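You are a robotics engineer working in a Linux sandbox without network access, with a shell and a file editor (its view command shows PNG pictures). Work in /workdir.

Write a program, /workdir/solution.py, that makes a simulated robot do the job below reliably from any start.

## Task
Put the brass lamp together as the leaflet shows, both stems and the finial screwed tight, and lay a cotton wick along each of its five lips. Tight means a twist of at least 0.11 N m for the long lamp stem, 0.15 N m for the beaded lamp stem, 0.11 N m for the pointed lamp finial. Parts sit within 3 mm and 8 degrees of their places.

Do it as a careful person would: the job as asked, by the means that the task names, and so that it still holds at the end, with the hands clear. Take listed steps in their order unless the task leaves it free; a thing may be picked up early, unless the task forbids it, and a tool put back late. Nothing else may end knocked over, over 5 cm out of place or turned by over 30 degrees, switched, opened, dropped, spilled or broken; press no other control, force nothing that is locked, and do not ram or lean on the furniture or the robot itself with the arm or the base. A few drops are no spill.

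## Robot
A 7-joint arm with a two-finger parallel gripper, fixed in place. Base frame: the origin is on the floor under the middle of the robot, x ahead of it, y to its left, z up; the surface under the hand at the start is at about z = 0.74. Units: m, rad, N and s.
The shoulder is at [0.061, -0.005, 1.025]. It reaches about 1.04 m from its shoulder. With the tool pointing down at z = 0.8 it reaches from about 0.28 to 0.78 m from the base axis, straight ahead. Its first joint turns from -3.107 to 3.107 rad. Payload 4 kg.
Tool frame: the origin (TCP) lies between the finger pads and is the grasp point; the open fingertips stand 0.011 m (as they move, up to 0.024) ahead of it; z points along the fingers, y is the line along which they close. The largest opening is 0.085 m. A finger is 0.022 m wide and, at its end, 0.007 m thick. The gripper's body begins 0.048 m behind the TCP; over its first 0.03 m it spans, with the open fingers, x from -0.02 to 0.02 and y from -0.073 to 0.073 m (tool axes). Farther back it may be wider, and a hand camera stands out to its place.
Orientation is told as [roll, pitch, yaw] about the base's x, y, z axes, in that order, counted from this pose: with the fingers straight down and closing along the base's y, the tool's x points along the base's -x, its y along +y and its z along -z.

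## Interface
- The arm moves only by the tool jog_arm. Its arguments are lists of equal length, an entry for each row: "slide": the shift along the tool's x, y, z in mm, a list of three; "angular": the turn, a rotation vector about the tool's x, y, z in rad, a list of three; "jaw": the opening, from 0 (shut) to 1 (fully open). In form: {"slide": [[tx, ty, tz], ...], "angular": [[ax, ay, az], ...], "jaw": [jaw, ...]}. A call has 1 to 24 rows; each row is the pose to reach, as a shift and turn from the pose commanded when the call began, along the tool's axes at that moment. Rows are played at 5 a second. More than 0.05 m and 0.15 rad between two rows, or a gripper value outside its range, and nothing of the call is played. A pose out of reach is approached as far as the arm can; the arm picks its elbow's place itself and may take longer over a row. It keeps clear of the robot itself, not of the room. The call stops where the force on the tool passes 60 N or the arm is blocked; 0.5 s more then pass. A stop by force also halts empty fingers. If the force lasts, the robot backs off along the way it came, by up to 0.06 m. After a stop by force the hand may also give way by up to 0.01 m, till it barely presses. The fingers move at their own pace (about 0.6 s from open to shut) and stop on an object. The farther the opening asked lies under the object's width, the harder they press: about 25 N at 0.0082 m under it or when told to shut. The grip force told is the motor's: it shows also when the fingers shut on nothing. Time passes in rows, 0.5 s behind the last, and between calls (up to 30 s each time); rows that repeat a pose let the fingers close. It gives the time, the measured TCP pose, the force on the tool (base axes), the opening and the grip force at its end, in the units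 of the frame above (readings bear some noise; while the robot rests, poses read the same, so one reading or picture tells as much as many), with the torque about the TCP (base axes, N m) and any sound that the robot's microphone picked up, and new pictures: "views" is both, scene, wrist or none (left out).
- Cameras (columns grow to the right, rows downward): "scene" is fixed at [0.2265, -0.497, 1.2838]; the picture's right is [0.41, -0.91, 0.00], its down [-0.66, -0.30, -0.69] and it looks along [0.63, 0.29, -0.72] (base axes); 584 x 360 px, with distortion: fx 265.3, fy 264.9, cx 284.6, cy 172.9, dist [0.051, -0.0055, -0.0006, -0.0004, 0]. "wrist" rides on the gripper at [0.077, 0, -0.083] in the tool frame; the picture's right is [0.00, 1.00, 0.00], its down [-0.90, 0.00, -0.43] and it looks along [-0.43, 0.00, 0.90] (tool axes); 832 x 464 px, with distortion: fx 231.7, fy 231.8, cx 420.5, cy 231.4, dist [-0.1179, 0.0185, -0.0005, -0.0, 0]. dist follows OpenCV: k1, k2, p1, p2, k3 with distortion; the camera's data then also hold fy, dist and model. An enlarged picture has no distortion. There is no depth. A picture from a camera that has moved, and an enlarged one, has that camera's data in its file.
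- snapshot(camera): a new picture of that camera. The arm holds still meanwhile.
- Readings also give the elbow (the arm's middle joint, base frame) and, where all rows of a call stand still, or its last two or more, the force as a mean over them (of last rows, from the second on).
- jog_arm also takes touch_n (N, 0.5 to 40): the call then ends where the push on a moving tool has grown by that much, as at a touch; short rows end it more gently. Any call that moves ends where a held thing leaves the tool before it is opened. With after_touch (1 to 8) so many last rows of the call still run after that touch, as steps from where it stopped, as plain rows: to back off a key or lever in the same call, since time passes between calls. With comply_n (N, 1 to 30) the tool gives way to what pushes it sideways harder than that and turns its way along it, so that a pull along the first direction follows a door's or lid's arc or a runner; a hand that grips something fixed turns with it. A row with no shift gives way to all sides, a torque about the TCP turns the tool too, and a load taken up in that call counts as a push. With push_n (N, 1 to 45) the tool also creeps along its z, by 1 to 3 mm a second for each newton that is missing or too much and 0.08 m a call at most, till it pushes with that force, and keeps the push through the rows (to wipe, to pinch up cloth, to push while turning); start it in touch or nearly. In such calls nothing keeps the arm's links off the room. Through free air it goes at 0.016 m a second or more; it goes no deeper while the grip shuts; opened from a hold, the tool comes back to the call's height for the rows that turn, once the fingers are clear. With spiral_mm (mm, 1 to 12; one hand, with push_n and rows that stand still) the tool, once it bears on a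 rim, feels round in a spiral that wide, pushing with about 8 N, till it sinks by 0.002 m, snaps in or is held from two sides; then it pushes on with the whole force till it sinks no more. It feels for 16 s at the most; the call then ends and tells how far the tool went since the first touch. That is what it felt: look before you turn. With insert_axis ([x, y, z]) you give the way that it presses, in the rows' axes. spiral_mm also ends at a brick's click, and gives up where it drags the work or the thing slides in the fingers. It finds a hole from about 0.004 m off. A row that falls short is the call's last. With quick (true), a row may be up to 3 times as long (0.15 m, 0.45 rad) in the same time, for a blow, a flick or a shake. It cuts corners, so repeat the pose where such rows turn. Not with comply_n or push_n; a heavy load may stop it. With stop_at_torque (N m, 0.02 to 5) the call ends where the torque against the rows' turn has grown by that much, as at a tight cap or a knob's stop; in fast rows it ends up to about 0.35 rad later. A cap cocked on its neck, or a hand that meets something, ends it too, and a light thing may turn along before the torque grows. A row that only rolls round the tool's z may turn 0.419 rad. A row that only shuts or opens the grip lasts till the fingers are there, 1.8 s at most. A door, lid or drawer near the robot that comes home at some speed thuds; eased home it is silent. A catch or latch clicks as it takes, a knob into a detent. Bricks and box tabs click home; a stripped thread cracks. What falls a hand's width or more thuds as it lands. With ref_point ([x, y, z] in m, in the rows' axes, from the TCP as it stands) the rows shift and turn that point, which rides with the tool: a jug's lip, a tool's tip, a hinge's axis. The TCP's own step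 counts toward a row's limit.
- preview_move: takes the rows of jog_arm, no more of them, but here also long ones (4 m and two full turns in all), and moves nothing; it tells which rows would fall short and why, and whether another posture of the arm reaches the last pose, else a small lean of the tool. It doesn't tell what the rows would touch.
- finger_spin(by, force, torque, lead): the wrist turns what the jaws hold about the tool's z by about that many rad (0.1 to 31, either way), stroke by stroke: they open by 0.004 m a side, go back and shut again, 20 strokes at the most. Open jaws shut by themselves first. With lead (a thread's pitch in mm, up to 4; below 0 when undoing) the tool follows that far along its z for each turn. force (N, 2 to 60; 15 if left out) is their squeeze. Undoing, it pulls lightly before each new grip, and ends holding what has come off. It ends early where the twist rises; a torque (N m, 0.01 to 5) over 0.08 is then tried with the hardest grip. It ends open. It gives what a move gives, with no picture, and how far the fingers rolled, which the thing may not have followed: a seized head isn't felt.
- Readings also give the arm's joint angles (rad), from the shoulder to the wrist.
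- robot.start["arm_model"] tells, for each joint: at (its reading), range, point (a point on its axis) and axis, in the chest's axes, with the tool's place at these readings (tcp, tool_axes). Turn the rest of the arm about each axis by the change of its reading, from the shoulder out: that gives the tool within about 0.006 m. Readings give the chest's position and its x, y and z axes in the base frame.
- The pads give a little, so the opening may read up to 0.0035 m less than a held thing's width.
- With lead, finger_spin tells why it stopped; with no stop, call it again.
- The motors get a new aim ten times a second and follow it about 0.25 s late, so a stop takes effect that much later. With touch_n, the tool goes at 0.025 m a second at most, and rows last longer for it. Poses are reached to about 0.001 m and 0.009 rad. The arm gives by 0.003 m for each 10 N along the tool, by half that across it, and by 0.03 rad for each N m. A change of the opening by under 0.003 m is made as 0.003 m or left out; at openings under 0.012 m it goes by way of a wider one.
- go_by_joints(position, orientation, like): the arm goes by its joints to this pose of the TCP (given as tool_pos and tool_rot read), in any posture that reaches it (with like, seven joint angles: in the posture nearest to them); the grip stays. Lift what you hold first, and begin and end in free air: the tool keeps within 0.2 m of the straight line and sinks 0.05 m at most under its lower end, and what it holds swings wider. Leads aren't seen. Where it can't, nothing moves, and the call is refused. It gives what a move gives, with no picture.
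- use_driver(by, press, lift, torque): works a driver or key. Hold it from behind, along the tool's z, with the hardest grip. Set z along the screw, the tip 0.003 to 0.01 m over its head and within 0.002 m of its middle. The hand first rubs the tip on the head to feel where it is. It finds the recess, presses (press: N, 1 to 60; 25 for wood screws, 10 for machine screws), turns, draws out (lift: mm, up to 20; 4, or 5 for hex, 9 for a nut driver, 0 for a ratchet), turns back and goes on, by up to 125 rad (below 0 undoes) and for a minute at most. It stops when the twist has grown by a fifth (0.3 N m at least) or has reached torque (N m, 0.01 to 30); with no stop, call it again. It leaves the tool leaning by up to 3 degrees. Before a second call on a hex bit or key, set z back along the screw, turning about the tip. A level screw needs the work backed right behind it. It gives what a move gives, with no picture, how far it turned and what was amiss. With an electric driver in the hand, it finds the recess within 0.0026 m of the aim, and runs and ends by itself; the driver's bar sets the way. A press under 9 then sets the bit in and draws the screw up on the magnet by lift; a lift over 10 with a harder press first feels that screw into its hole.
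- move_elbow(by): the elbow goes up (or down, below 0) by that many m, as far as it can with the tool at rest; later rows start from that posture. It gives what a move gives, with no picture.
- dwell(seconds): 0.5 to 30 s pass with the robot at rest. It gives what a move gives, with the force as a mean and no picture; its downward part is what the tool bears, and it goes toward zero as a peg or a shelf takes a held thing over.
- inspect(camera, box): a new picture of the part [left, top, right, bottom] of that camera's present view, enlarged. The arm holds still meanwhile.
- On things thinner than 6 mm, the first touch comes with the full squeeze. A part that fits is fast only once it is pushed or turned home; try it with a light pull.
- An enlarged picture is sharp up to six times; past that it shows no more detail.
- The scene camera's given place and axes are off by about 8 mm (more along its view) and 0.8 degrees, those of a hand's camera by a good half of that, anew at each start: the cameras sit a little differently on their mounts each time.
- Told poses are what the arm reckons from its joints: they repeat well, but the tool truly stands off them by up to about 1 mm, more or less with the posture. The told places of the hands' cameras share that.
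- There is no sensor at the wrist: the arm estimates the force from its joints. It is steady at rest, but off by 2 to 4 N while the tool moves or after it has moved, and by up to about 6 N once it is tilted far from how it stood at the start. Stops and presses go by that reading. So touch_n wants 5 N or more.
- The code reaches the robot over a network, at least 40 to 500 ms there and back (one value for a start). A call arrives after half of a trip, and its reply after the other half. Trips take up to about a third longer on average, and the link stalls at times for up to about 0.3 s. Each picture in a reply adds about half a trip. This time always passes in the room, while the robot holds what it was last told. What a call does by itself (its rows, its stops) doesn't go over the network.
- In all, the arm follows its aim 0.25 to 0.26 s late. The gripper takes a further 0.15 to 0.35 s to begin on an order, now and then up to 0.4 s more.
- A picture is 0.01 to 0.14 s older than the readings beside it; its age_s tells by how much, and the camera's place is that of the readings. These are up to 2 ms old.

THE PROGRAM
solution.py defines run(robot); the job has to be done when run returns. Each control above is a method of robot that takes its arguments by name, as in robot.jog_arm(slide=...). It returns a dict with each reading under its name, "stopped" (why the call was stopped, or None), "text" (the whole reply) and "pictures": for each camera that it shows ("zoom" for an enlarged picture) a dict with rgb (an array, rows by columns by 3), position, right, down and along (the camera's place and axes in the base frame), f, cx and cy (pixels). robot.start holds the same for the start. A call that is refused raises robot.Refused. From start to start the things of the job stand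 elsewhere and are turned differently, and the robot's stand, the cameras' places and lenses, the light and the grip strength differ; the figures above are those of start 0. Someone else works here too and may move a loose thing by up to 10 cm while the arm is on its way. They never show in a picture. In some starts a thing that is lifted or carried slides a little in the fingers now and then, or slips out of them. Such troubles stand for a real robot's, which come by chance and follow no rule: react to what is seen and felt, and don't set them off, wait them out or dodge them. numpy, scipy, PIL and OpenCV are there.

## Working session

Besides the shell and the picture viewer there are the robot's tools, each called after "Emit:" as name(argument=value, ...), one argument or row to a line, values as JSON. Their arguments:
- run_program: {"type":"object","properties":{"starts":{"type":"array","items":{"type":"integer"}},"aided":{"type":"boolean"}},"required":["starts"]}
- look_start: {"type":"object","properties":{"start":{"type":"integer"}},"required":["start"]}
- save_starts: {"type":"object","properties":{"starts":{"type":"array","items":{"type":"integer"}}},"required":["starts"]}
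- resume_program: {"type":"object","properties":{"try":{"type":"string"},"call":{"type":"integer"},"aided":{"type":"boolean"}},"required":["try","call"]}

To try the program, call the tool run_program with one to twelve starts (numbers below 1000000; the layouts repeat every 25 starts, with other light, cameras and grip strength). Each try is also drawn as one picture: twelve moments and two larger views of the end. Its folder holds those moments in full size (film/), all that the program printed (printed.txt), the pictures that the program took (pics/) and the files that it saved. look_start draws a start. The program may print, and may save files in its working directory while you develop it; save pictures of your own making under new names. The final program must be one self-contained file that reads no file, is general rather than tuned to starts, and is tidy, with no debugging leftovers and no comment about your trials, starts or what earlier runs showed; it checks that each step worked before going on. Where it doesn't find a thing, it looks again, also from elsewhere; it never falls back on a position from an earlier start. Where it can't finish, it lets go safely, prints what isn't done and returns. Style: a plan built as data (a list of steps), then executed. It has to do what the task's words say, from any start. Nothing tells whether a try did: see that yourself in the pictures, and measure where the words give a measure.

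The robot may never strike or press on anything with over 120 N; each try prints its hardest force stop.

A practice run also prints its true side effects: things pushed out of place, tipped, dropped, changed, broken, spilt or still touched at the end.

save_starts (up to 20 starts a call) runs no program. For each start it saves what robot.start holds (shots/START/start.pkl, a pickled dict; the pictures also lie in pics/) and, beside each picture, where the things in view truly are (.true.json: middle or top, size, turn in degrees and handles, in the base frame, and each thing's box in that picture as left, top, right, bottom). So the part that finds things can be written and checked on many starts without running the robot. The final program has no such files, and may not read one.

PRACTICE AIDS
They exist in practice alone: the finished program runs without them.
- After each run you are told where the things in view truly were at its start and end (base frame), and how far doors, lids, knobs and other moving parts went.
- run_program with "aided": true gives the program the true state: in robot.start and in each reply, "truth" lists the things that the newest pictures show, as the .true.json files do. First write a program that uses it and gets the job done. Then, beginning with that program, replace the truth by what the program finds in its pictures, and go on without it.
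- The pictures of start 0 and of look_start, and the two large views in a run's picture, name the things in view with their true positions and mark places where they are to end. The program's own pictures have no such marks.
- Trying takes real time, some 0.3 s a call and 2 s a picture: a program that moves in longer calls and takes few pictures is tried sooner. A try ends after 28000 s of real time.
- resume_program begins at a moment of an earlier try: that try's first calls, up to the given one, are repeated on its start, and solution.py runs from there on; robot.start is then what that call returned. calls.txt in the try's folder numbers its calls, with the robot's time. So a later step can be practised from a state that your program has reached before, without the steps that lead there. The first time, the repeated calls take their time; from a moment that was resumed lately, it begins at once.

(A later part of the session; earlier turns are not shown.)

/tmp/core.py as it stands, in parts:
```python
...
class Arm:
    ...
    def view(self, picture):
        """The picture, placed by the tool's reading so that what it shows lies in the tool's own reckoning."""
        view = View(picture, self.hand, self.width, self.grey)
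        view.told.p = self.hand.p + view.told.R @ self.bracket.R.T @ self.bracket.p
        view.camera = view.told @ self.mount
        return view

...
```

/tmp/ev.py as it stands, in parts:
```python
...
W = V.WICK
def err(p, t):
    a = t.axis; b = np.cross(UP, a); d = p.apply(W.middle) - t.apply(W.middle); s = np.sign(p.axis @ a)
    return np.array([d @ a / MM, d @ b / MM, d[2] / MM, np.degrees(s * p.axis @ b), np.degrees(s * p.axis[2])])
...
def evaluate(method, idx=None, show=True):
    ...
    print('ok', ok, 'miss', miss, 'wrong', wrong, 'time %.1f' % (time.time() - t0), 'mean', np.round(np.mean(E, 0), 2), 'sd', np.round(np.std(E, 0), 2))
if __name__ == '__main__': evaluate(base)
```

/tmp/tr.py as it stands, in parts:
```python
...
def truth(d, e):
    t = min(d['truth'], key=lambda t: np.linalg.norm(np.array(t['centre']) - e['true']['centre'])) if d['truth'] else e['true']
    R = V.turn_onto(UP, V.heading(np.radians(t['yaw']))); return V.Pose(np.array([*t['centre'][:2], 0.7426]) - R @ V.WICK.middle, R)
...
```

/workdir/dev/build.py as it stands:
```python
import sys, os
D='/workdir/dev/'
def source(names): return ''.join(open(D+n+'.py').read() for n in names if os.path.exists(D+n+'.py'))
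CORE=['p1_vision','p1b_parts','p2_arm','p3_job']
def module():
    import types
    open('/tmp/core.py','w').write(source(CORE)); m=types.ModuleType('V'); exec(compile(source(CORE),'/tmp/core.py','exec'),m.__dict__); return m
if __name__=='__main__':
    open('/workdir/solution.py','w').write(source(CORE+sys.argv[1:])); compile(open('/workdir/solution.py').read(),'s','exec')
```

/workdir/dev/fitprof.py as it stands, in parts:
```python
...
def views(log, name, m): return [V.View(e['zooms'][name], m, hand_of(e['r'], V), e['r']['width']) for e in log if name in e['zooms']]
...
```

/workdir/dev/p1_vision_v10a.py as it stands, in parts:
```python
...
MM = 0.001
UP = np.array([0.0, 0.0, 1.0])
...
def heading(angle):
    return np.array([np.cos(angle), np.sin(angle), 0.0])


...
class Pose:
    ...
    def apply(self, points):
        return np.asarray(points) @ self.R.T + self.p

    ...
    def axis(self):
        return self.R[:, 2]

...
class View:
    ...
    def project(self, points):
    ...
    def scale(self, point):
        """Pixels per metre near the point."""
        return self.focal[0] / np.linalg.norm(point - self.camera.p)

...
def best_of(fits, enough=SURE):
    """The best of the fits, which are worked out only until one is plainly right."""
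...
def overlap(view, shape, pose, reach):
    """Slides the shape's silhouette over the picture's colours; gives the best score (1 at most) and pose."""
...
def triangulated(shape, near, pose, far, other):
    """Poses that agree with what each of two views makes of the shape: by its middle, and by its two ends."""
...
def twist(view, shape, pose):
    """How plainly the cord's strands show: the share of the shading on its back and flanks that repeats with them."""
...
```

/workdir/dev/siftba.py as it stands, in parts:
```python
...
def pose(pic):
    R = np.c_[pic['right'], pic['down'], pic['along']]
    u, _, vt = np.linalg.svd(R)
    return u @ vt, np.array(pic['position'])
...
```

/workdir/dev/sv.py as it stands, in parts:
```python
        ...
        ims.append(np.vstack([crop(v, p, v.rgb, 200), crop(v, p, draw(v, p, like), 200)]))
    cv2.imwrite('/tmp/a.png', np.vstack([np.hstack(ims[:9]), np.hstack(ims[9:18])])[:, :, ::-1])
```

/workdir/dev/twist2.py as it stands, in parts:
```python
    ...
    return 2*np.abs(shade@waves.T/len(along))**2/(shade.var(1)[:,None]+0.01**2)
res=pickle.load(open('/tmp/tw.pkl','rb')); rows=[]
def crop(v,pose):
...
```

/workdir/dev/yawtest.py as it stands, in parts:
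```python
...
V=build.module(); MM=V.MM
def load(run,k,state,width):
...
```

Emit:
run_program(
  starts=[1,7,12,18,21,23],
  aided=true,
)

```text
start 1: the program ran to its end; ended at 98 s after 55 calls; force stops 0; side effects: none; picture: runs/067_start1/film.png
truly, at the start (base frame, m): lamp foot middle [0.57, -0.108, 0.765], turned -178.0 degrees; lamp ring middle [0.619, 0.198, 0.752], turned 87.0 degrees; round drip dish middle [0.542, -0.276, 0.757], turned -18.0 degrees; star oil bowl middle [0.706, -0.274, 0.761], turned -89.0 degrees; cotton wick middle [0.555, -0.403, 0.76], turned -89.0 degrees; cotton wick middle [0.601, -0.403, 0.76], turned -89.0 degrees; cotton wick middle [0.647, -0.402, 0.76], turned -89.0 degrees; cotton wick middle [0.693, -0.402, 0.76], turned -89.0 degrees; cotton wick middle [0.739, -0.401, 0.76], turned -89.0 degrees; long lamp stem middle [0.734, 0.083, 0.79], turned 87.0 degrees; beaded lamp stem middle [0.739, 0.192, 0.798], turned 87.0 degrees; pointed lamp finial middle [0.614, 0.088, 0.777], turned 87.0 degrees; lamp stem tray middle [0.677, 0.14, 0.746], turned -93.0 degrees; blue napkin middle [0.642, 0.369, 0.754], its own corners [[0.664, 0.4, 0.741], [0.718, 0.348, 0.742], [0.69, 0.317, 0.749], [0.55, 0.452, 0.741]], 33% lying open
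truly, at the end (base frame, m): lamp foot middle [0.57, -0.108, 0.765], turned -178.0 degrees; lamp ring middle [0.619, 0.198, 0.752], turned 87.0 degrees; round drip dish middle [0.542, -0.276, 0.757], turned -18.0 degrees; star oil bowl middle [0.706, -0.274, 0.761], turned -89.0 degrees; cotton wick middle [0.555, -0.403, 0.76], turned -89.0 degrees; cotton wick middle [0.601, -0.403, 0.76], turned -89.0 degrees; cotton wick middle [0.647, -0.402, 0.76], turned -89.0 degrees; cotton wick middle [0.693, -0.402, 0.76], turned -89.0 degrees; cotton wick middle [0.739, -0.401, 0.76], turned -89.0 degrees; long lamp stem middle [0.734, 0.083, 0.79], turned 87.0 degrees; beaded lamp stem middle [0.739, 0.192, 0.798], turned 87.0 degrees; pointed lamp finial middle [0.614, 0.088, 0.777], turned 87.0 degrees; wick board middle [0.647, -0.324, 0.749], turned -89.0 degrees; lamp leaflet middle [0.926, -0.073, 0.873], turned -91.0 degrees
3 troubles; Not done: s0; s1; s2; s3; s4

start 7: the program ran to its end; ended at 99 s after 66 calls; force stops 0; side effects: none; picture: runs/067_start7/film.png
truly, at the start (base frame, m): lamp foot middle [0.591, 0.101, 0.765], turned -84.0 degrees; lamp ring middle [0.52, 0.36, 0.752], turned 100.0 degrees; round drip dish middle [0.526, -0.091, 0.757], turned 73.0 degrees; star oil bowl middle [0.665, -0.075, 0.761], turned -90.0 degrees; cotton wick middle [0.513, -0.203, 0.76], turned -90.0 degrees; cotton wick middle [0.559, -0.203, 0.76], turned -90.0 degrees; cotton wick middle [0.605, -0.203, 0.76], turned -90.0 degrees; cotton wick middle [0.697, -0.203, 0.76], turned -90.0 degrees; long lamp stem middle [0.658, 0.273, 0.79], turned 100.0 degrees; beaded lamp stem middle [0.638, 0.381, 0.798], turned 100.0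 degrees; pointed lamp finial middle [0.54, 0.251, 0.777], turned 100.0 degrees; folded red t-shirt middle [0.412, -0.619, 0.771], turned -89.0 degrees; wick board middle [0.605, -0.125, 0.749], turned -90.0 degrees; folded teal t-shirt middle [0.415, -0.614, 0.75], turned -91.0 degrees
truly, at the end (base frame, m): lamp foot middle [0.591, 0.101, 0.765], turned -84.0 degrees; lamp ring middle [0.52, 0.36, 0.752], turned 100.0 degrees; round drip dish middle [0.526, -0.091, 0.757], turned 73.0 degrees; star oil bowl middle [0.665, -0.075, 0.761], turned -90.0 degrees; cotton wick middle [0.513, -0.203, 0.76], turned -90.0 degrees; cotton wick middle [0.559, -0.203, 0.76], turned -90.0 degrees; cotton wick middle [0.605, -0.203, 0.76], turned -90.0 degrees; cotton wick middle [0.651, -0.203, 0.76], turned -90.0 degrees; cotton wick middle [0.697, -0.203, 0.76], turned -90.0 degrees; long lamp stem middle [0.658, 0.273, 0.79], turned 100.0 degrees; beaded lamp stem middle [0.638, 0.381, 0.798], turned 100.0 degrees; pointed lamp finial middle [0.54, 0.251, 0.777], turned 100.0 degrees; wick board middle [0.605, -0.125, 0.749], turned -90.0 degrees; lamp leaflet middle [0.865, 0.148, 0.873], turned -91.0 degrees
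0 troubles;

start 12: the program ran to its end; ended at 95 s after 65 calls; force stops 0; side effects: none; picture: runs/067_start12/film.png
truly, at the start (base frame, m): lamp foot middle [0.594, 0.005, 0.765], turned -92.0 degrees; lamp ring middle [0.523, 0.273, 0.752], turned 92.0 degrees; round drip dish middle [0.469, -0.195, 0.755], turned 3.0 degrees; star oil bowl middle [0.665, -0.175, 0.761], turned -90.0 degrees; cotton wick middle [0.513, -0.303, 0.76], turned -90.0 degrees; cotton wick middle [0.559, -0.303, 0.76], turned -90.0 degrees; cotton wick middle [0.605, -0.303, 0.76], turned -90.0 degrees; cotton wick middle [0.651, -0.303, 0.76], turned -90.0 degrees; cotton wick middle [0.697, -0.303, 0.76], turned -90.0 degrees; long lamp stem middle [0.646, 0.166, 0.79], turned 92.0 degrees; beaded lamp stem middle [0.643, 0.276, 0.798], turned 92.0 degrees; pointed lamp finial middle [0.526, 0.163, 0.777], turned 92.0 degrees; lamp stem tray middle [0.585, 0.219, 0.746], turned -88.0 degrees
truly, at the end (base frame, m): lamp foot middle [0.594, 0.005, 0.765], turned -92.0 degrees; lamp ring middle [0.523, 0.273, 0.752], turned 92.0 degrees; round drip dish middle [0.469, -0.195, 0.755], turned 3.0 degrees; star oil bowl middle [0.665, -0.175, 0.761], turned -90.0 degrees; cotton wick middle [0.513, -0.303, 0.76], turned -90.0 degrees; cotton wick middle [0.559, -0.303, 0.76], turned -90.0 degrees; cotton wick middle [0.605, -0.303, 0.76], turned -90.0 degrees; cotton wick middle [0.651, -0.303, 0.76], turned -90.0 degrees; cotton wick middle [0.697, -0.303, 0.76], turned -90.0 degrees; long lamp stem middle [0.646, 0.166, 0.79], turned 92.0 degrees; beaded lamp stem middle [0.643, 0.276, 0.798], turned 92.0 degrees; pointed lamp finial middle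 [0.526, 0.163, 0.777], turned 92.0 degrees; wick board middle [0.605, -0.225, 0.749], turned -90.0 degrees; lamp leaflet middle [0.87, 0.0, 0.873], turned -90.0 degrees
0 troubles;

start 18: the program ran to its end; ended at 108 s after 66 calls; force stops 0; side effects: none; picture: runs/067_start18/film.png
truly, at the start (base frame, m): lamp foot middle [0.653, 0.102, 0.765], turned 22.0 degrees; lamp ring middle [0.575, 0.384, 0.752], turned 84.0 degrees; round drip dish middle [0.53, -0.075, 0.757], turned 90.0 degrees; star oil bowl middle [0.665, -0.075, 0.761], turned -90.0 degrees; cotton wick middle [0.513, -0.203, 0.76], turned -90.0 degrees; cotton wick middle [0.559, -0.203, 0.76], turned -90.0 degrees; cotton wick middle [0.605, -0.203, 0.76], turned -90.0 degrees; cotton wick middle [0.651, -0.203, 0.76], turned -90.0 degrees; cotton wick middle [0.697, -0.203, 0.76], turned -90.0 degrees; long lamp stem middle [0.683, 0.262, 0.79], turned 84.0 degrees; beaded lamp stem middle [0.695, 0.371, 0.798], turned 84.0 degrees; pointed lamp finial middle [0.564, 0.275, 0.777], turned 84.0 degrees; wick board middle [0.605, -0.125, 0.749], turned -90.0 degrees
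truly, at the end (base frame, m): lamp foot middle [0.653, 0.102, 0.765], turned 22.0 degrees; lamp ring middle [0.575, 0.384, 0.752], turned 84.0 degrees; round drip dish middle [0.53, -0.075, 0.757], turned 90.0 degrees; star oil bowl middle [0.665, -0.075, 0.761], turned -90.0 degrees; cotton wick middle [0.513, -0.203, 0.76], turned -90.0 degrees; cotton wick middle [0.559, -0.203, 0.76], turned -90.0 degrees; cotton wick middle [0.605, -0.203, 0.76], turned -90.0 degrees; cotton wick middle [0.651, -0.203, 0.76], turned -90.0 degrees; cotton wick middle [0.697, -0.203, 0.76], turned -90.0 degrees; long lamp stem middle [0.683, 0.262, 0.79], turned 84.0 degrees; beaded lamp stem middle [0.695, 0.371, 0.798], turned 84.0 degrees; pointed lamp finial middle [0.564, 0.275, 0.777], turned 84.0 degrees; wick board middle [0.605, -0.125, 0.749], turned -90.0 degrees; lamp leaflet middle [0.87, 0.1, 0.873], turned -90.0 degrees
0 troubles;

start 21: the program ran to its end; ended at 88 s after 62 calls; force stops 0; side effects: none; picture: runs/067_start21/film.png
truly, at the start (base frame, m): lamp foot middle [0.598, 0.012, 0.765], turned 83.0 degrees; lamp ring middle [0.592, 0.287, 0.752], turned 85.0 degrees; round drip dish middle [0.531, -0.198, 0.757], turned -38.0 degrees; star oil bowl middle [0.689, -0.2, 0.761], turned -3.0 degrees; cotton wick middle [0.563, -0.303, 0.76], turned -90.0 degrees; cotton wick middle [0.609, -0.303, 0.76], turned -90.0 degrees; cotton wick middle [0.655, -0.303, 0.76], turned -90.0 degrees; cotton wick middle [0.701, -0.303, 0.76], turned -90.0 degrees; long lamp stem middle [0.702, 0.167, 0.79], turned 85.0 degrees; beaded lamp stem middle [0.712, 0.276, 0.798], turned 85.0 degrees; pointed lamp finial middle [0.582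, 0.178, 0.777], turned 85.0 degrees; lamp stem tray middle [0.647, 0.227, 0.746], turned -95.0 degrees
truly, at the end (base frame, m): lamp foot middle [0.598, 0.012, 0.765], turned 83.0 degrees; lamp ring middle [0.592, 0.287, 0.752], turned 85.0 degrees; round drip dish middle [0.531, -0.198, 0.757], turned -38.0 degrees; star oil bowl middle [0.689, -0.2, 0.761], turned -3.0 degrees; cotton wick middle [0.563, -0.303, 0.76], turned -90.0 degrees; cotton wick middle [0.609, -0.303, 0.76], turned -90.0 degrees; cotton wick middle [0.655, -0.303, 0.76], turned -90.0 degrees; cotton wick middle [0.701, -0.303, 0.76], turned -90.0 degrees; cotton wick middle [0.747, -0.303, 0.76], turned -90.0 degrees; long lamp stem middle [0.702, 0.167, 0.79], turned 85.0 degrees; beaded lamp stem middle [0.712, 0.276, 0.798], turned 85.0 degrees; pointed lamp finial middle [0.582, 0.178, 0.777], turned 85.0 degrees; wick board middle [0.655, -0.225, 0.749], turned -90.0 degrees; lamp leaflet middle [0.916, -0.007, 0.873], turned -89.0 degrees
0 troubles;

start 23: the program ran to its end; ended at 110 s after 67 calls; force stops 0; side effects: none; picture: runs/067_start23/film.png
truly, at the start (base frame, m): lamp foot middle [0.63, -0.05, 0.765], turned 16.0 degrees; lamp ring middle [0.569, 0.251, 0.752], turned 91.0 degrees; round drip dish middle [0.557, -0.273, 0.757], turned -93.0 degrees; star oil bowl middle [0.68, -0.263, 0.761], turned -12.0 degrees; long lamp stem middle [0.691, 0.143, 0.79], turned 91.0 degrees; beaded lamp stem middle [0.689, 0.253, 0.798], turned 91.0 degrees; pointed lamp finial middle [0.571, 0.141, 0.777], turned 91.0 degrees
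truly, at the end (base frame, m): lamp foot middle [0.63, -0.05, 0.765], turned 16.0 degrees; lamp ring middle [0.569, 0.251, 0.752], turned 91.0 degrees; round drip dish middle [0.557, -0.273, 0.757], turned -93.0 degrees; star oil bowl middle [0.68, -0.263, 0.761], turned -12.0 degrees; cotton wick middle [0.511, -0.375, 0.76], turned -91.0 degrees; cotton wick middle [0.557, -0.376, 0.76], turned -91.0 degrees; cotton wick middle [0.603, -0.377, 0.76], turned -91.0 degrees; cotton wick middle [0.649, -0.379, 0.76], turned -91.0 degrees; cotton wick middle [0.695, -0.38, 0.76], turned -91.0 degrees; long lamp stem middle [0.691, 0.143, 0.79], turned 91.0 degrees; beaded lamp stem middle [0.689, 0.253, 0.798], turned 91.0 degrees; pointed lamp finial middle [0.571, 0.141, 0.777], turned 91.0 degrees; wick board middle [0.605, -0.299, 0.749], turned -91.0 degrees; lamp leaflet middle [0.865, -0.056, 0.873], turned -90.0 degrees
0 troubles;
```

```bash
cd /workdir; cp dev/final_v9.py solution.py; sed -n '/===== 20/,$p' runs/067_start1/dbg.txt | cut -c1-220 | head -60
```

```text
[31] ===== 20 s0 t 54.5 cpu 5 q [ 0.02  0.69  0.56  1.43 -0.39  1.13 -1.28]
[36] identify WICK q0.70 n73 x16 [ 740.33 -434.87  749.64] tilt 71.4 wick [ -0.17 -11.65  -2.87] 0
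[37] identify WICK q0.73 n73 x16 [ 692.63 -427.44  757.73] tilt 91.1 wick [-0.53 -1.95 -2.72] 0
[39] identify WICK q0.75 n73 x15 [ 646.36 -427.31  755.75] tilt 88.1 wick [-0.75 -1.83 -3.46] 0
[40] identify WICK q0.79 n73 x7 [ 600.35 -426.    759.22] tilt 86.6 wick [-0.5   0.46  0.61] 0
[41] identify WICK q0.78 n73 x5 [ 553.54 -428.68  756.73] tilt 89.9 wick [-1.42 -2.18 -3.22] 0
[44] identify WICK q0.79 n73 x1 [ 740.05 -426.47  753.45] tilt 90.1 wick [ 0.98 -1.97 -6.6 ] 0
[47] sight WICK q0.88 n73 x1 [ 741.36 -428.37  755.03] tilt 91.6 wick [ 2.5  -3.88 -5.62] 0
[48] jog_arm STOP None {'t': 79.8, 'tool_pos': [0.7123, -0.3866, 0.8213], 'wrist_force': [0.0, -1.4, 0.9], 'width': 0.0159} REACH out of reach, approached as far as the arm can: row 4 (row 4: joint 4 at its end (1 is at 
[48] TROUBLE measure a pose is out of reach
[48] TROUBLE s0 a pose is out of reach
[49] ===== 20 s0 t 82.6 cpu 7 q [-0.46  1.13 -0.01  0.49  0.18  1.43  2.01]
[53] sight WICK q0.86 n73 x1 [ 740.54 -428.08  757.19] tilt 93.9 wick [ 1.99 -3.64 -4.39] 0
[54] jog_arm STOP None {'t': 95.1, 'tool_pos': [0.7167, -0.3882, 0.821], 'wrist_force': [1.3, -0.6, 0.9], 'width': 0.0157} REACH out of reach, approached as far as the arm can: row 4 (row 4: joint 4 at its end (1 is at t
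[54] TROUBLE measure a pose is out of reach
[54] TROUBLE s0 a pose is out of reach
[55] END ['s0: a pose is out of reach', 's0: a pose is out of reach', 'Not done: s0; s1; s2; s3; s4']
```

```bash
cd /workdir; cat > /tmp/t4.py <<'EOF'
import sys; sys.path.insert(0,'/tmp')
from ev import *
from scipy.ndimage import gaussian_filter1d
unit, Pose, Fit, turn_onto = V.unit, V.Pose, V.Fit, V.turn_onto
RAILS = [e for f in sorted(glob.glob('/workdir/runs/067_start*/rails.pkl')) for e in pickle.load(open(f, 'rb'))]
def rtruth(e):
    t = e['true']; R = V.turn_onto(UP, V.heading(np.radians(t['yaw']))); return V.Pose(np.array([*t['centre'][:2], 0.7605]) - R @ W.middle, R)
Q = dict(soft=0.04, blur=0.35, n=300, rounds=10, first=1500, keep=20)
def strands(view, middles, axes):
    along, around = np.arange(-31, 32) * 0.75 * MM, np.linspace(-1.3, 1.3, 7)[:, None]
    side = unit(np.cross(axes, view.camera.p - middles))[:, None]
    skin = 2.4 * MM * (np.cos(around) * np.cross(side, axes[:, None]) + np.sin(around) * side)
    pixels = view.project((middles[:, None] + skin)[:, :, None] + along[:, None] * axes[:, None, None])
    if 'shade' not in view.maps:
        view.maps['shade'] = cv2.GaussianBlur(np.log(view.colours.sum(2) + 20), (0, 0), Q['blur'] * MM * view.scale(middles[0]))
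    shade = cv2.remap(view.maps['shade'], pixels.reshape(-1, len(along), 2).astype(np.float32), None, cv2.INTER_LINEAR, borderMode=cv2.BORDER_REPLICATE)
    ripple = np.tanh((shade - gaussian_filter1d(shade, 3.3)) / Q['soft']).reshape(pixels.shape[:3])
    return np.abs(np.mean(ripple * np.exp(2j * np.pi * along / (6.05 * MM) - 3j * around), (1, 2))) / 0.6
def traced(views, pose, reach, depth, swing=0.08):
    rng, middle = np.random.default_rng(0), pose.apply(W.middle)
    ray = unit(views[0].camera.p - middle)
    tries = np.r_[middle, pose.axis] + rng.normal(size=(Q['first'], 6)) * np.repeat([reach, swing], 3)
    tries[:, :3] += rng.normal(size=(len(tries), 1)) * depth * ray
    for _ in range(Q['rounds']):
        axes = unit(tries[:, 3:])
        scores = np.mean([strands(view, tries[:, :3], axes) for view in views], 0)
        best = tries[np.argsort(Q.get('lev', 0.0) * np.abs(axes[:, 2]) - scores)[:Q['keep']]]
        tries = rng.multivariate_normal(best.mean(0), 1.5 * np.cov(best.T), Q['n'])
    R = turn_onto(pose.axis, unit(best.mean(0)[3:])) @ pose.R
    return Fit(Pose(best.mean(0)[:3] - R @ W.middle, R), scores.max(), 0)
if __name__ == '__main__':
    print(len(RAILS)); A, B, C = [], [], []
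    for e in RAILS:
        far, near, t, o = view(e['far']), view(e['near']), rtruth(e), V.Pose(*e['fit'])
        f = traced([near, far], o, 2 * MM, 0); A.append(err(o, t)); B.append(err(f.pose, t)); C.append(np.r_[err(f.pose, t) - err(o, t), f.quality])
    for n, E in (('outline', A), ('traced', B), ('diff', C)): print(n, 'mean', np.round(np.mean(E, 0), 2), 'sd', np.round(np.std(E, 0), 2), 'max', np.round(np.abs(E).max(0), 2))
    print(np.round(np.sort(np.array(C)[:, -1]), 2))
EOF
python3 /tmp/t4.py
```

```text
25
outline mean [-0.01  0.02 -0.06 -0.16 -0.03] sd [0.95 0.3  0.7  0.21 0.73] max [1.58 0.97 1.32 0.83 2.51]
traced mean [-0.27 -0.   -0.39  0.11 -0.  ] sd [1.06 0.41 0.7  0.32 0.44] max [2.08 1.32 1.8  0.66 1.2 ]
diff mean [-0.26 -0.02 -0.33  0.27  0.03  0.71] sd [0.57 0.24 0.25 0.27 0.77 0.03] max [0.95 0.43 0.86 0.71 2.76 0.76]
[0.66 0.66 0.66 0.66 0.67 0.68 0.69 0.69 0.69 0.7  0.7  0.71 0.71 0.72
 0.72 0.73 0.73 0.73 0.73 0.74 0.74 0.74 0.75 0.76 0.76]
```

```bash
cd /workdir; cat > /tmp/t5.py <<'EOF'
import sys; sys.path.insert(0,'/tmp')
from t4 import *
def locate(view, pose, reach):
    slid = V.overlap(view, W, V.overlap(view, W, pose, reach)[1], 3 * MM)[1]
    return V.best_of((traced([view], s, r, Q.get('depth', 8) * MM, Q.get('swing', 0.08)) for s, r in ((slid, 2 * MM), (pose, reach / 3), (slid, 5 * MM))), Q.get('enough', 0.6))
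LOG = []
def method(far, near, pose, table):
    f = locate(far, pose, 25 * MM)
    if f.quality < V.FAIR: return None, 'far %.2f' % f.quality
    n = locate(near, f.pose, 10 * MM)
    if n.quality < V.FAIR: return None, 'near %.2f' % n.quality
    starts = V.triangulated(W, near, n.pose, far, f.pose) + [n.pose]
    j = V.best_of((traced([near, far], s, 1.5 * MM, 2 * MM, 0.05) for s in starts), Q.get('enough', 0.6))
    LOG.append((f, n, j))
    if j.quality < V.FAIR or np.linalg.norm(j.pose.apply(W.middle) - f.pose.apply(W.middle)) > 20 * MM: return None, 'moved %.2f' % j.quality
    return j.pose, '%.2f %.2f %.2f' % (f.quality, n.quality, j.quality)
if __name__ == '__main__':
    Q['lev'] = 0.2
    evaluate(method)
    print(np.round(np.percentile([[x.quality for x in l] for l in LOG], [0, 10, 50, 100], axis=0), 2))
    for k in (0, 1):
        E = [np.r_[(l[k].pose.apply(W.middle) - l[2].pose.apply(W.middle)) / MM, np.degrees(l[k].pose.axis[2] - l[2].pose.axis[2])] for l in LOG]; print(np.round(np.mean(E, 0), 1), np.round(np.std(E, 0), 1), np.round(np.abs(E).max(0), 1))
EOF
python3 /tmp/t5.py
```

```text
5 WRONG [-0.2 -0.2  5.5  0.9 15.2] 0.78 0.74 0.76
6 WRONG [-1.  -0.3  5.8  1.2 14.2] 0.77 0.77 0.77
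7 WRONG [-0.9 -0.1  5.8  0.5 15.9] 0.76 0.66 0.71
8 WRONG [ 1.3 -2.1  2.1  1.8 16.2] 0.84 0.83 0.83
9 WRONG [-0.1 -0.8  5.6  0.4 14.3] 0.78 0.80 0.79
10 WRONG [ 0.5 -1.5  4.   0.9 -8.9] 0.87 0.86 0.86
11 WRONG [-0.4 -2.   3.3 -0.3 -8.8] 0.81 0.84 0.82
12 WRONG [-0.6 -1.7  2.9 -0.5 -8.3] 0.89 0.86 0.87
13 WRONG [-1.3  2.1  0.5 -6.7 -4.2] 0.61 0.59 0.58
14 WRONG [-1.8 -0.2  3.1 -3.6 -8.9] 0.58 0.68 0.59
39 WRONG [-4.2  0.9 -6.   0.8 -1.2] 0.66 0.70 0.67
46 WRONG [ 3.1 -1.3 -0.1 -1.1  0.3] 0.66 0.63 0.61
47 MISS far 0.47 (1, 0.52, 0, 0)
64 WRONG [-0.9  0.2 -2.5  0.  -0.1] 0.81 0.82 0.80
73 WRONG [ 2.2 -0.8 -2.2 -0.4  0. ] 0.70 0.70 0.69
78 WRONG [-0.5  2.  -2.6  0.3 -0. ] 0.77 0.86 0.80
79 WRONG [ 0.1  2.7 -2.9  1.1  0.1] 0.79 0.89 0.83
ok 63 miss 1 wrong 16 time 41.6 mean [-0.07 -0.06 -0.12  0.08 -0.02] sd [0.88 0.78 0.69 0.47 0.41]
[[0.51 0.59 0.58]
 [0.61 0.67 0.64]
 [0.77 0.74 0.74]
 [0.89 0.89 0.87]]
[-0.1 -0.   0.2  0. ] [1.5 2.2 2.9 2.4] [ 6.4  9.4 12.4  9.6]
[-0.2  0.4  0.3 -0. ] [1.3 3.  3.  1.6] [ 4.3 18.8 18.7  7.4]
```

```bash
cd /workdir; cat > /tmp/t6.py <<'EOF'
import sys; sys.path.insert(0,'/tmp')
import t4, t5, ev
from t5 import *
LEAN = {1: (5.6, 15.2), 2: (3.3, -8.8)}
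def good(e): return abs(e[0]) < 2.5 and abs(e[1]) < 2.5 and (abs(e[2]) < 1.8 and abs(e[4]) < 3 or any(abs(e[2] - z) < 1.8 and abs(e[4] - s) < 3 for z, s in LEAN.values())) and abs(e[3]) < 3
ev.good = good
def strands(view, middles, axes):
    along, around = np.arange(-31, 32) * 0.75 * MM, np.linspace(-1.3, 1.3, 7)[:, None]
    side = unit(np.cross(axes, view.camera.p - middles))[:, None]
    skin = 2.4 * MM * (np.cos(around) * np.cross(side, axes[:, None]) + np.sin(around) * side)
    pixels = view.project((middles[:, None] + skin)[:, :, None] + along[:, None] * axes[:, None, None])
    if 'shade' not in view.maps:
        view.maps['shade'] = cv2.GaussianBlur(np.log(view.colours.sum(2) + 20), (0, 0), Q['blur'] * MM * view.scale(middles[0]))
    shade = cv2.remap(view.maps['shade'], pixels.reshape(-1, len(along), 2).astype(np.float32), None, cv2.INTER_LINEAR, borderMode=cv2.BORDER_REPLICATE)
    ripple = np.tanh((shade - gaussian_filter1d(shade, 3.3)) / Q['soft']).reshape(pixels.shape[:3])
    lean = np.arcsin(side[:, 0, 2] / np.hypot(axes[:, 0], axes[:, 1]))
    return np.mean(ripple * np.exp(2j * np.pi * along / (6.05 * MM) - 3j * around), (1, 2)) / 0.6 * np.exp(3j * Q['sg'] * lean)
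def traced(views, pose, reach, depth, swing=0.08):
    rng, middle = np.random.default_rng(0), pose.apply(W.middle)
    ray = unit(views[0].camera.p - middle)
    tries = np.r_[middle, pose.axis] + rng.normal(size=(Q['first'], 6)) * np.repeat([reach, swing], 3)
    tries[:, :3] += rng.normal(size=(len(tries), 1)) * depth * ray
    for _ in range(Q['rounds']):
        axes = unit(tries[:, 3:])
        C = np.array([strands(view, tries[:, :3], axes) for view in views])
        scores = np.abs(C.mean(0)) if Q['coh'] else np.abs(C).mean(0)
        sunk = np.maximum(Q['table'] + W.radius + W.height / 2 * np.abs(axes[:, 2]) - tries[:, 2], 0)
        best = tries[np.argsort(Q['lev'] * np.abs(axes[:, 2]) + Q['floor'] * sunk - scores)[:Q['keep']]]
        tries = rng.multivariate_normal(best.mean(0), 1.5 * np.cov(best.T), Q['n'])
    R = turn_onto(pose.axis, unit(best.mean(0)[3:])) @ pose.R
    return Fit(Pose(best.mean(0)[:3] - R @ W.middle, R), scores.max(), 0)
t5.traced = traced
def m(far, near, pose, table): Q['table'] = table; return method(far, near, pose, table)
if __name__ == '__main__':
    for upd in eval(sys.argv[1]):
        Q.update(dict(lev=0.2, floor=0, coh=False, sg=1)); Q.update(upd); print(upd); evaluate(m)
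EOF
(python3 /tmp/t6.py "[dict(floor=50), dict(coh=True, sg=1)]" > /tmp/o1.txt &) ; python3 /tmp/t6.py "[dict(coh=True, sg=-1), dict(coh=True, sg=-1, floor=50)]"; sleep 5; cat /tmp/o1.txt
```

```text
{'coh': True, 'sg': -1}
0 WRONG [ 2.1 -2.  -4.7  0.9 -0. ] 0.77 0.77 0.65
2 WRONG [ 1.1 -2.2  3.1 -0.7  1.3] 0.82 0.70 0.64
3 WRONG [-3.9 -1.9  1.9 -0.1 -0.8] 0.78 0.77 0.52
4 WRONG [ 0.1 -1.7  2.6 -0.5  1.5] 0.82 0.74 0.69
5 WRONG [-3.6 -1.4  8.8  0.7 13.8] 0.78 0.74 0.56
6 WRONG [-2.9 -1.   8.3  1.1 13.4] 0.77 0.77 0.61
7 WRONG [-3.5 -1.   8.3  0.7 14.3] 0.76 0.66 0.60
9 WRONG [-1.4 -0.2  7.7 -0.  12.6] 0.78 0.80 0.69
10 WRONG [ -1.4  -3.8   1.3  -0.3 -10.7] 0.87 0.86 0.84
13 WRONG [-1.3  2.1  0.5 -6.7 -4.3] 0.61 0.59 0.58
14 WRONG [-1.7 -0.1  3.  -3.7 -8.8] 0.58 0.68 0.59
15 WRONG [-1.8 -1.8  3.2 -0.5 -0.8] 0.84 0.78 0.67
18 WRONG [-1.6  0.6  3.  -0.7 -0. ] 0.79 0.85 0.70
19 WRONG [ 4.7 -0.8 -3.6  0.8  0.3] 0.77 0.76 0.67
22 MISS moved 0.43 (-1, 0.52, 0, 0.6)
23 WRONG [-3.3  1.4  2.3  0.  -0.7] 0.75 0.71 0.63
24 WRONG [-3.6  1.7  2.5 -0.2 -0.6] 0.78 0.67 0.60
25 MISS moved 0.49 (-1, 0.17, 0, 0)
26 WRONG [-1.4 -0.9  1.9 -0.3 -0.5] 0.82 0.83 0.57
27 WRONG [ 0.9 -1.1  2.5 -0.4  0.5] 0.75 0.74 0.67
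28 MISS moved 0.42 (-1, 0.35, 0, 0)
29 WRONG [ 2.6 -1.1  1.6 -1.  -0.3] 0.73 0.71 0.63
30 MISS moved 0.40 (-1, 0.35, 0, 0)
31 WRONG [ 0.5 -0.9  2.6 -1.  -0. ] 0.75 0.69 0.65
34 MISS moved 0.47 (-1, 0.52, 0, 0)
35 MISS moved 0.38 (-1, 0.17, 0, 0)
36 MISS moved 0.40 (-1, 0.35, 0, 0.6)
37 WRONG [-0.4  2.7 -2.   0.2 -0. ] 0.74 0.74 0.68
38 WRONG [-2.6  0.5  2.1 -0.4 -0.5] 0.79 0.67 0.64
39 WRONG [-4.4  0.9 -6.3  0.8 -1.5] 0.66 0.70 0.67
40 MISS moved 0.45 (1, 0.52, 0, 0)
41 WRONG [ 1.8  1.9 -2.3  0.9  0. ] 0.81 0.83 0.76
42 WRONG [ 2.7  0.5  3.  -0.3  0.6] 0.73 0.81 0.61
43 MISS moved 0.45 (1, 0.52, 0, 0)
45 MISS moved 0.41 (1, 0.52, 0, 0)
46 WRONG [ 3.1 -1.2 -0.2 -0.9  0.2] 0.66 0.63 0.61
47 MISS far 0.47 (1, 0.52, 0, 0)
48 WRONG [-0.4 -1.1 -1.8 -1.1 -0.7] 0.78 0.80 0.78
51 WRONG [ 1.9 -0.4  2.3 -0.1  1.2] 0.58 0.62 0.56
52 MISS moved 0.45 (-1, 0.52, 0, 0)
53 MISS moved 0.47 (-1, 0.35, 0, 0)
54 WRONG [ 2.9 -0.8  1.5 -0.3  0.9] 0.52 0.79 0.53
55 WRONG [ 5.1  1.2 -4.7 -0.1  1.3] 0.78 0.70 0.58
56 WRONG [ 1.6  0.4  2.8 -0.6  0.8] 0.53 0.77 0.51
57 WRONG [-1.5  1.5  2.1 -1.1 -0.8] 0.61 0.71 0.55
58 MISS moved 0.43 (-1, 0.17, 0, 0)
60 WRONG [-2.   1.   2.3 -0.6 -0.8] 0.62 0.66 0.58
61 WRONG [-0.1 -1.8 -1.9 -1.3 -1.2] 0.60 0.69 0.63
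64 WRONG [ 2.5 -0.2  2.6 -0.9  1.2] 0.81 0.82 0.76
65 WRONG [ 3.2 -0.6 -4.2  1.6  0.9] 0.72 0.78 0.63
67 WRONG [-3.   1.2 -4.8  1.4 -1.1] 0.77 0.70 0.70
68 MISS moved 0.40 (-1, 0.35, 0, 0)
69 WRONG [ 0.8  0.2  3.4 -0.4  0.9] 0.78 0.72 0.65
71 WRONG [-2.4 -2.   3.4  0.1 -2.4] 0.80 0.79 0.62
73 WRONG [ 4.1 -1.4 -4.1  0.2  0.3] 0.70 0.70 0.64
75 WRONG [-2.2  0.8  3.4 -0.9 -1.3] 0.76 0.79 0.66
76 WRONG [-5.   0.9 -4.2  0.9 -0.8] 0.77 0.75 0.60
77 MISS moved 0.44 (1, 0.52, 0, 0)
79 WRONG [ 0.2  4.2 -3.9 -0.7  1.5] 0.79 0.89 0.81
ok 21 miss 16 wrong 43 time 54.5 mean [-0.19 -0.3   1.33 -0.39  0.  ] sd [1.07 1.03 1.98 0.48 4.07]
{'coh': True, 'sg': -1, 'floor': 50}
0 WRONG [-3.9  0.4  2.2 -0.8 -0.8] 0.77 0.77 0.59
2 WRONG [ 1.1 -2.2  3.1 -0.7  1.3] 0.82 0.70 0.64
3 WRONG [-3.8 -1.9  1.8 -0.  -0.8] 0.78 0.77 0.52
4 WRONG [-0.1 -1.7  2.3 -0.4  1.5] 0.82 0.74 0.69
5 WRONG [-3.6 -1.4  8.8  0.7 13.8] 0.78 0.75 0.56
6 WRONG [-2.7 -1.   8.3  1.1 13.4] 0.77 0.77 0.61
7 WRONG [-3.5 -1.   8.3  0.7 14.3] 0.76 0.66 0.60
9 WRONG [-1.4 -0.2  7.7 -0.  12.6] 0.78 0.80 0.69
10 WRONG [-0.9 -2.7  2.6  1.3 -8.9] 0.87 0.86 0.80
13 WRONG [-1.3  2.   0.6 -6.9 -4. ] 0.60 0.57 0.57
14 WRONG [-1.7 -0.1  3.  -3.7 -8.8] 0.56 0.62 0.59
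15 WRONG [-1.4 -2.   3.2  0.5 -2.3] 0.84 0.78 0.67
18 WRONG [-1.7  0.5  2.9 -0.7  0.1] 0.79 0.85 0.70
19 WRONG [-0.6  1.   2.9 -0.8  0.1] 0.77 0.76 0.59
22 MISS moved 0.43 (-1, 0.52, 0, 0.6)
23 WRONG [-3.3  1.4  2.3 -0.  -0.7] 0.75 0.71 0.63
24 WRONG [-3.6  1.7  2.5 -0.2 -0.6] 0.78 0.67 0.60
25 WRONG [-6.2 -0.5  9.2 -0.4 -4.4] 0.79 0.81 0.52
26 WRONG [-1.4 -0.9  1.9 -0.3 -0.5] 0.82 0.83 0.57
27 WRONG [ 0.9 -1.1  2.4 -0.4  0.5] 0.75 0.74 0.67
28 MISS moved 0.42 (-1, 0.35, 0, 0)
29 WRONG [ 2.6 -1.1  1.6 -1.  -0.2] 0.73 0.71 0.63
30 MISS moved 0.40 (-1, 0.35, 0, 0)
31 WRONG [ 0.5 -0.9  2.6 -0.9 -0. ] 0.75 0.69 0.65
34 MISS moved 0.39 (-1, 0.52, 0, 0)
35 MISS moved 0.38 (-1, 0.17, 0, 0)
36 MISS moved 0.40 (-1, 0.35, 0, 0.6)
38 WRONG [-2.6  0.5  2.1 -0.4 -0.5] 0.79 0.67 0.64
39 WRONG [ 2.7  0.6  3.2 -1.   0.3] 0.65 0.70 0.57
40 MISS moved 0.37 (1, 0.52, 0, 0)
42 WRONG [ 2.7  0.5  3.  -0.3  0.6] 0.73 0.80 0.61
43 MISS moved 0.40 (1, 0.52, 0, 0)
45 MISS moved 0.41 (1, 0.52, 0, 0)
46 WRONG [ 3.1 -1.2 -0.2 -0.9  0.2] 0.66 0.63 0.61
47 MISS far 0.48 (1, 0.52, 0, 0)
51 WRONG [ 1.9 -0.4  2.3 -0.1  1.2] 0.58 0.62 0.56
52 MISS moved 0.34 (-1, 0.52, 0, 0)
53 MISS moved 0.47 (-1, 0.35, 0, 0)
54 WRONG [ 2.9 -0.8  1.6 -0.3  0.9] 0.52 0.79 0.53
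56 WRONG [ 1.6  0.4  2.8 -0.6  0.8] 0.54 0.77 0.51
57 WRONG [-1.5  1.5  2.1 -1.1 -0.8] 0.62 0.71 0.55
58 MISS moved 0.43 (-1, 0.17, 0, 0)
60 WRONG [-2.   1.   2.3 -0.6 -0.7] 0.62 0.67 0.58
64 WRONG [ 2.5 -0.2  2.6 -0.9  1.2] 0.81 0.82 0.76
65 WRONG [-5.4  1.9  2.4 -0.  -0.6] 0.72 0.79 0.54
67 WRONG [ 1.5 -0.1  3.2 -0.3  1.1] 0.77 0.70 0.60
68 MISS moved 0.40 (-1, 0.35, 0, 0)
69 WRONG [ 0.5  0.2  3.5 -0.4  0.8] 0.78 0.72 0.65
71 WRONG [-2.4 -2.   3.3 -0.1 -2.2] 0.80 0.79 0.61
73 WRONG [-2.1  0.9  2.4 -1.7 -0. ] 0.70 0.70 0.53
75 WRONG [-2.2  0.8  3.4 -0.9 -1.3] 0.76 0.79 0.66
76 WRONG [ 3.5 -1.1  2.3 -0.6  0.4] 0.77 0.75 0.59
77 MISS moved 0.40 (1, 0.52, 0, 0)
ok 27 miss 15 wrong 38 time 57.5 mean [-0.12 -0.13  0.97 -0.33 -0.03] sd [1.03 1.03 1.9  0.45 3.59]
{'floor': 50}
13 WRONG [-1.3  2.   0.6 -7.  -4. ] 0.60 0.57 0.57
14 WRONG [-1.8 -0.2  3.1 -3.6 -8.8] 0.56 0.62 0.59
46 WRONG [ 3.1 -1.3 -0.1 -1.   0.2] 0.66 0.63 0.61
47 MISS far 0.48 (1, 0.52, 0, 0)
ok 76 miss 1 wrong 3 time 44.3 mean [-0.07 -0.12  0.49  0.06  0.61] sd [0.88 0.79 1.61 0.48 4.15]
{'coh': True, 'sg': 1}
13 WRONG [-1.3  0.9  1.9 -4.5 -6.9] 0.61 0.59 0.58
14 WRONG [-2.1 -0.9  4.2 -3.3 -9.4] 0.58 0.68 0.59
46 WRONG [ 2.9 -0.2 -1.4 -0.5  0.2] 0.66 0.63 0.59
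47 MISS far 0.47 (1, 0.52, 0, 0)
59 WRONG [-1.1 -0.6 -2.1 -0.1  0. ] 0.66 0.76 0.69
79 WRONG [ 0.   2.4 -2.6  1.1  0. ] 0.79 0.89 0.82
ok 74 miss 1 wrong 5 time 44.1 mean [-0.12 -0.13  0.28  0.08  0.67] sd [0.85 0.81 1.59 0.46 4.23]
```

```bash
cd /workdir; cat > /tmp/t7.py <<'EOF'
import sys; sys.path.insert(0,'/tmp')
from t6 import *
import yawtest, tools
Q.update(dict(lev=0.2, floor=50, coh=False, sg=1, table=0.74))
res = pickle.load(open('/tmp/tw.pkl', 'rb')); rows = []; print(len(res))
def crop2(v, pose):
    a, b = v.project(pose.apply([[0, 0, -0.006], [0, 0, 0.053]])); d = (b - a); n = np.array([-d[1], d[0]]) / np.linalg.norm(d); L = np.linalg.norm(d)
    M = cv2.getAffineTransform(np.float32([a, b, a + n * L * 0.15]), np.float32([[20, 0], [20, 130], [20 + 19.5, 0]])); return cv2.warpAffine(np.ascontiguousarray(v.rgb), M, (40, 130))
for r in res:
    v, _, _ = yawtest.load(r['run'], r['k'], r['state'], 0.085); pose = V.Pose(r['p'], r['R']); v.distance = r['dist']
    f = locate(v, pose, 4 * MM); rows.append((r['run'], r['k'], r['q'], V.twist(v, W, pose), f.quality, v.scale(pose.p) * MM, crop2(v, f.pose)))
rows.sort(key=lambda r: r[4]); print(np.round([r[4] for r in rows][::6], 2)); ims = []
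for r in rows[:120]:
    im = np.zeros((190, 46, 3), np.uint8); im[:130, :40] = r[6]
    for i, x in enumerate((r[2], r[3], r[4], r[5] / 10)): cv2.putText(im, '%02d' % (100 * x), (6, 143 + 14 * i), 0, 0.45, (255, 255, 0) if i != 2 else (0, 255, 0), 1)
    ims.append(im)
cv2.imwrite('/tmp/a.png', np.vstack([np.hstack(ims[i:i + 30]) for i in range(0, 120, 30)])[:, :, ::-1])
EOF
python3 /tmp/t7.py
```

```text
298
[0.08 0.12 0.15 0.16 0.18 0.19 0.21 0.23 0.26 0.31 0.35 0.45 0.51 0.52 0.53 0.55 0.56 0.58 0.58 0.6  0.6  0.62 0.63 0.64 0.64 0.65 0.66 0.67 0.67 0.68 0.68 0.69 0.7
 0.7  0.7  0.71 0.72 0.73 0.73 0.74 0.74 0.75 0.77 0.78 0.79 0.8  0.81 0.82 0.83 0.87]
```

View /tmp/a.png

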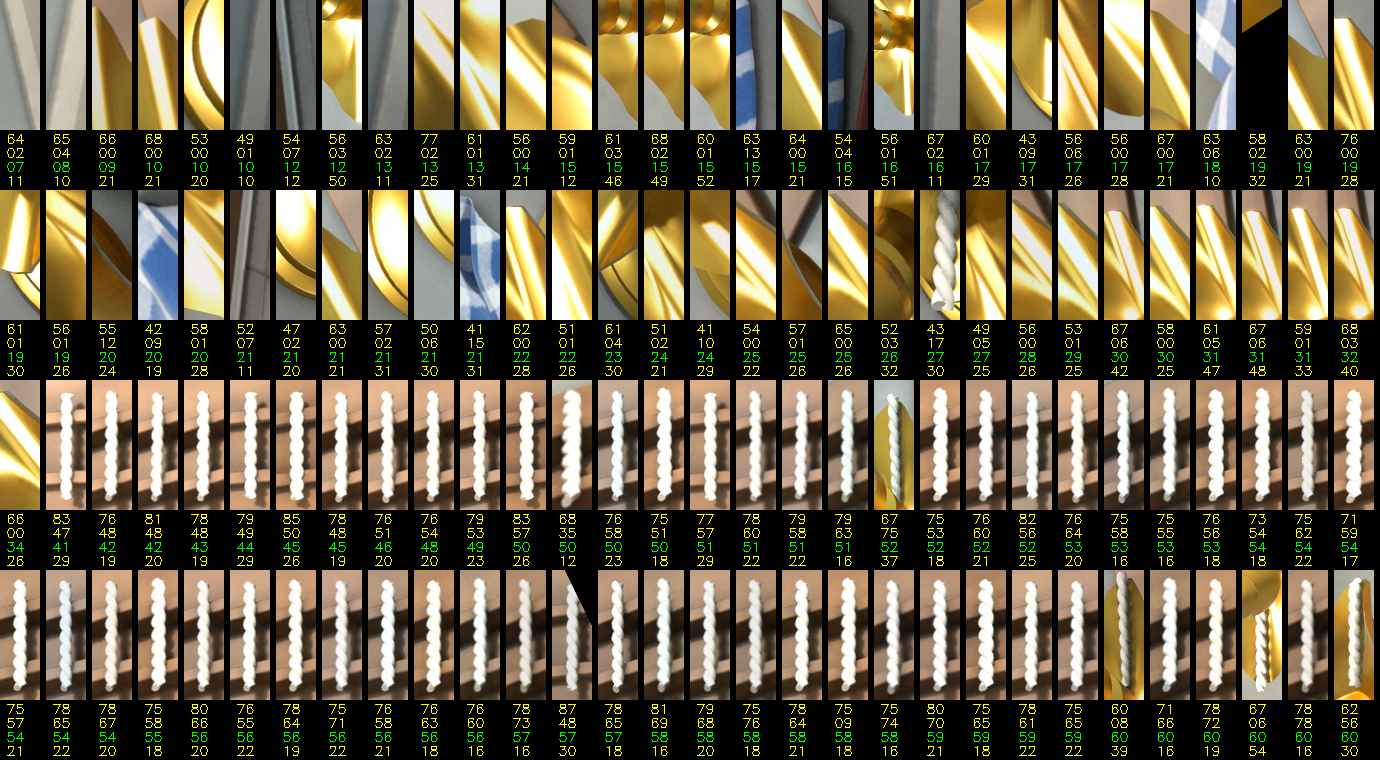

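```bash
cd /workdir; cat > /tmp/t8.py <<'EOF'
import sys; sys.path.insert(0,'/tmp')
from t6 import *
import yawtest, tools, t6
Q.update(dict(lev=0.2, floor=50, coh=False, sg=1, table=0.74))
def ripples(view, pose):
    middles, axes = pose.apply(W.middle)[None], pose.axis[None]
    along, around = np.arange(-31, 32) * 0.75 * MM, np.linspace(-1.3, 1.3, 7)[:, None]
    side = unit(np.cross(axes, view.camera.p - middles))[:, None]
    skin = 2.4 * MM * (np.cos(around) * np.cross(side, axes[:, None]) + np.sin(around) * side)
    pixels = view.project((middles[:, None] + skin)[:, :, None] + along[:, None] * axes[:, None, None])
    shade = cv2.remap(view.maps['shade'], pixels.reshape(-1, len(along), 2).astype(np.float32), None, cv2.INTER_LINEAR, borderMode=cv2.BORDER_REPLICATE)
    return shade - gaussian_filter1d(shade, 3.3), np.exp(2j * np.pi * along / (6.05 * MM) - 3j * around)
out = []
for r in pickle.load(open('/tmp/tw.pkl', 'rb')):
    v, _, _ = yawtest.load(r['run'], r['k'], r['state'], 0.085); pose = V.Pose(r['p'], r['R']); v.distance = r['dist']
    f = locate(v, pose, 4 * MM); out.append(('survey', f.quality, V.twist(v, W, f.pose), *ripples(v, f.pose)))
for i, e in enumerate(DATA):
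    for k in ('far', 'near'):
        v = view(e[k]); f = locate(v, truth(e[k], e), 10 * MM); out.append(('stray', f.quality, V.twist(v, W, f.pose), *ripples(v, f.pose)))
pickle.dump(out, open('/tmp/rip.pkl', 'wb'))
EOF
python3 /tmp/t8.py; cat > /tmp/t9.py <<'EOF'
import pickle, numpy as np
out = pickle.load(open('/tmp/rip.pkl', 'rb')); pos = np.array([o[1] > 0.38 or o[0] == 'stray' for o in out]); st = np.array([o[0] == 'stray' for o in out])
def rep(name, f):
    s = np.array([f(o) for o in out]); print(name, 'neg top', np.round(np.sort(s[~pos])[-4:], 2), 'survey low', np.round(np.sort(s[pos & ~st])[:5], 2), 'stray low', np.round(np.sort(s[st])[:5], 2))
rep('raw', lambda o: o[1]); rep('twist', lambda o: o[2])
for soft in (0.01, 0.02, 0.04, 0.1):
    def f(o): r = np.tanh(o[3] / soft); return abs((r * o[4]).mean()) * np.sqrt(2 / ((r ** 2).mean() + 0.02))
    def g(o): r = np.tanh(o[3] / soft); return np.sqrt(2 * np.sum(np.abs((r * o[4]).mean(1)) ** 2) / np.sum((r ** 2).mean(1) + 0.02))
    rep('norm %.2f' % soft, f); rep('rows %.2f' % soft, g)
EOF
python3 /tmp/t9.py
```

```text
raw neg top [0.31 0.31 0.32 0.35] survey low [0.41 0.42 0.43 0.44 0.44] stray low [0.48 0.52 0.52 0.53 0.54]
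twist neg top [0.23 0.24 0.25 0.31] survey low [0.29 0.3  0.3  0.31 0.36] stray low [0.41 0.41 0.43 0.44 0.47]
norm 0.01 neg top [0.37 0.37 0.39 0.59] survey low [0.49 0.51 0.51 0.52 0.53] stray low [0.49 0.56 0.57 0.6  0.6 ]
rows 0.01 neg top [0.43 0.44 0.47 0.75] survey low [0.64 0.65 0.66 0.66 0.67] stray low [0.7  0.73 0.74 0.74 0.75]
norm 0.02 neg top [0.33 0.37 0.38 0.56] survey low [0.5  0.52 0.52 0.52 0.53] stray low [0.54 0.57 0.58 0.58 0.59]
rows 0.02 neg top [0.41 0.44 0.45 0.74] survey low [0.65 0.67 0.67 0.67 0.68] stray low [0.73 0.74 0.76 0.76 0.77]
norm 0.04 neg top [0.35 0.35 0.36 0.5 ] survey low [0.51 0.51 0.52 0.52 0.52] stray low [0.56 0.56 0.57 0.58 0.6 ]
rows 0.04 neg top [0.39 0.39 0.41 0.67] survey low [0.66 0.67 0.68 0.68 0.69] stray low [0.75 0.77 0.77 0.78 0.78]
norm 0.10 neg top [0.37 0.38 0.38 0.39] survey low [0.47 0.48 0.48 0.49 0.5 ] stray low [0.52 0.53 0.56 0.57 0.57]
rows 0.10 neg top [0.42 0.42 0.42 0.44] survey low [0.65 0.66 0.67 0.68 0.69] stray low [0.77 0.78 0.78 0.79 0.8 ]
```

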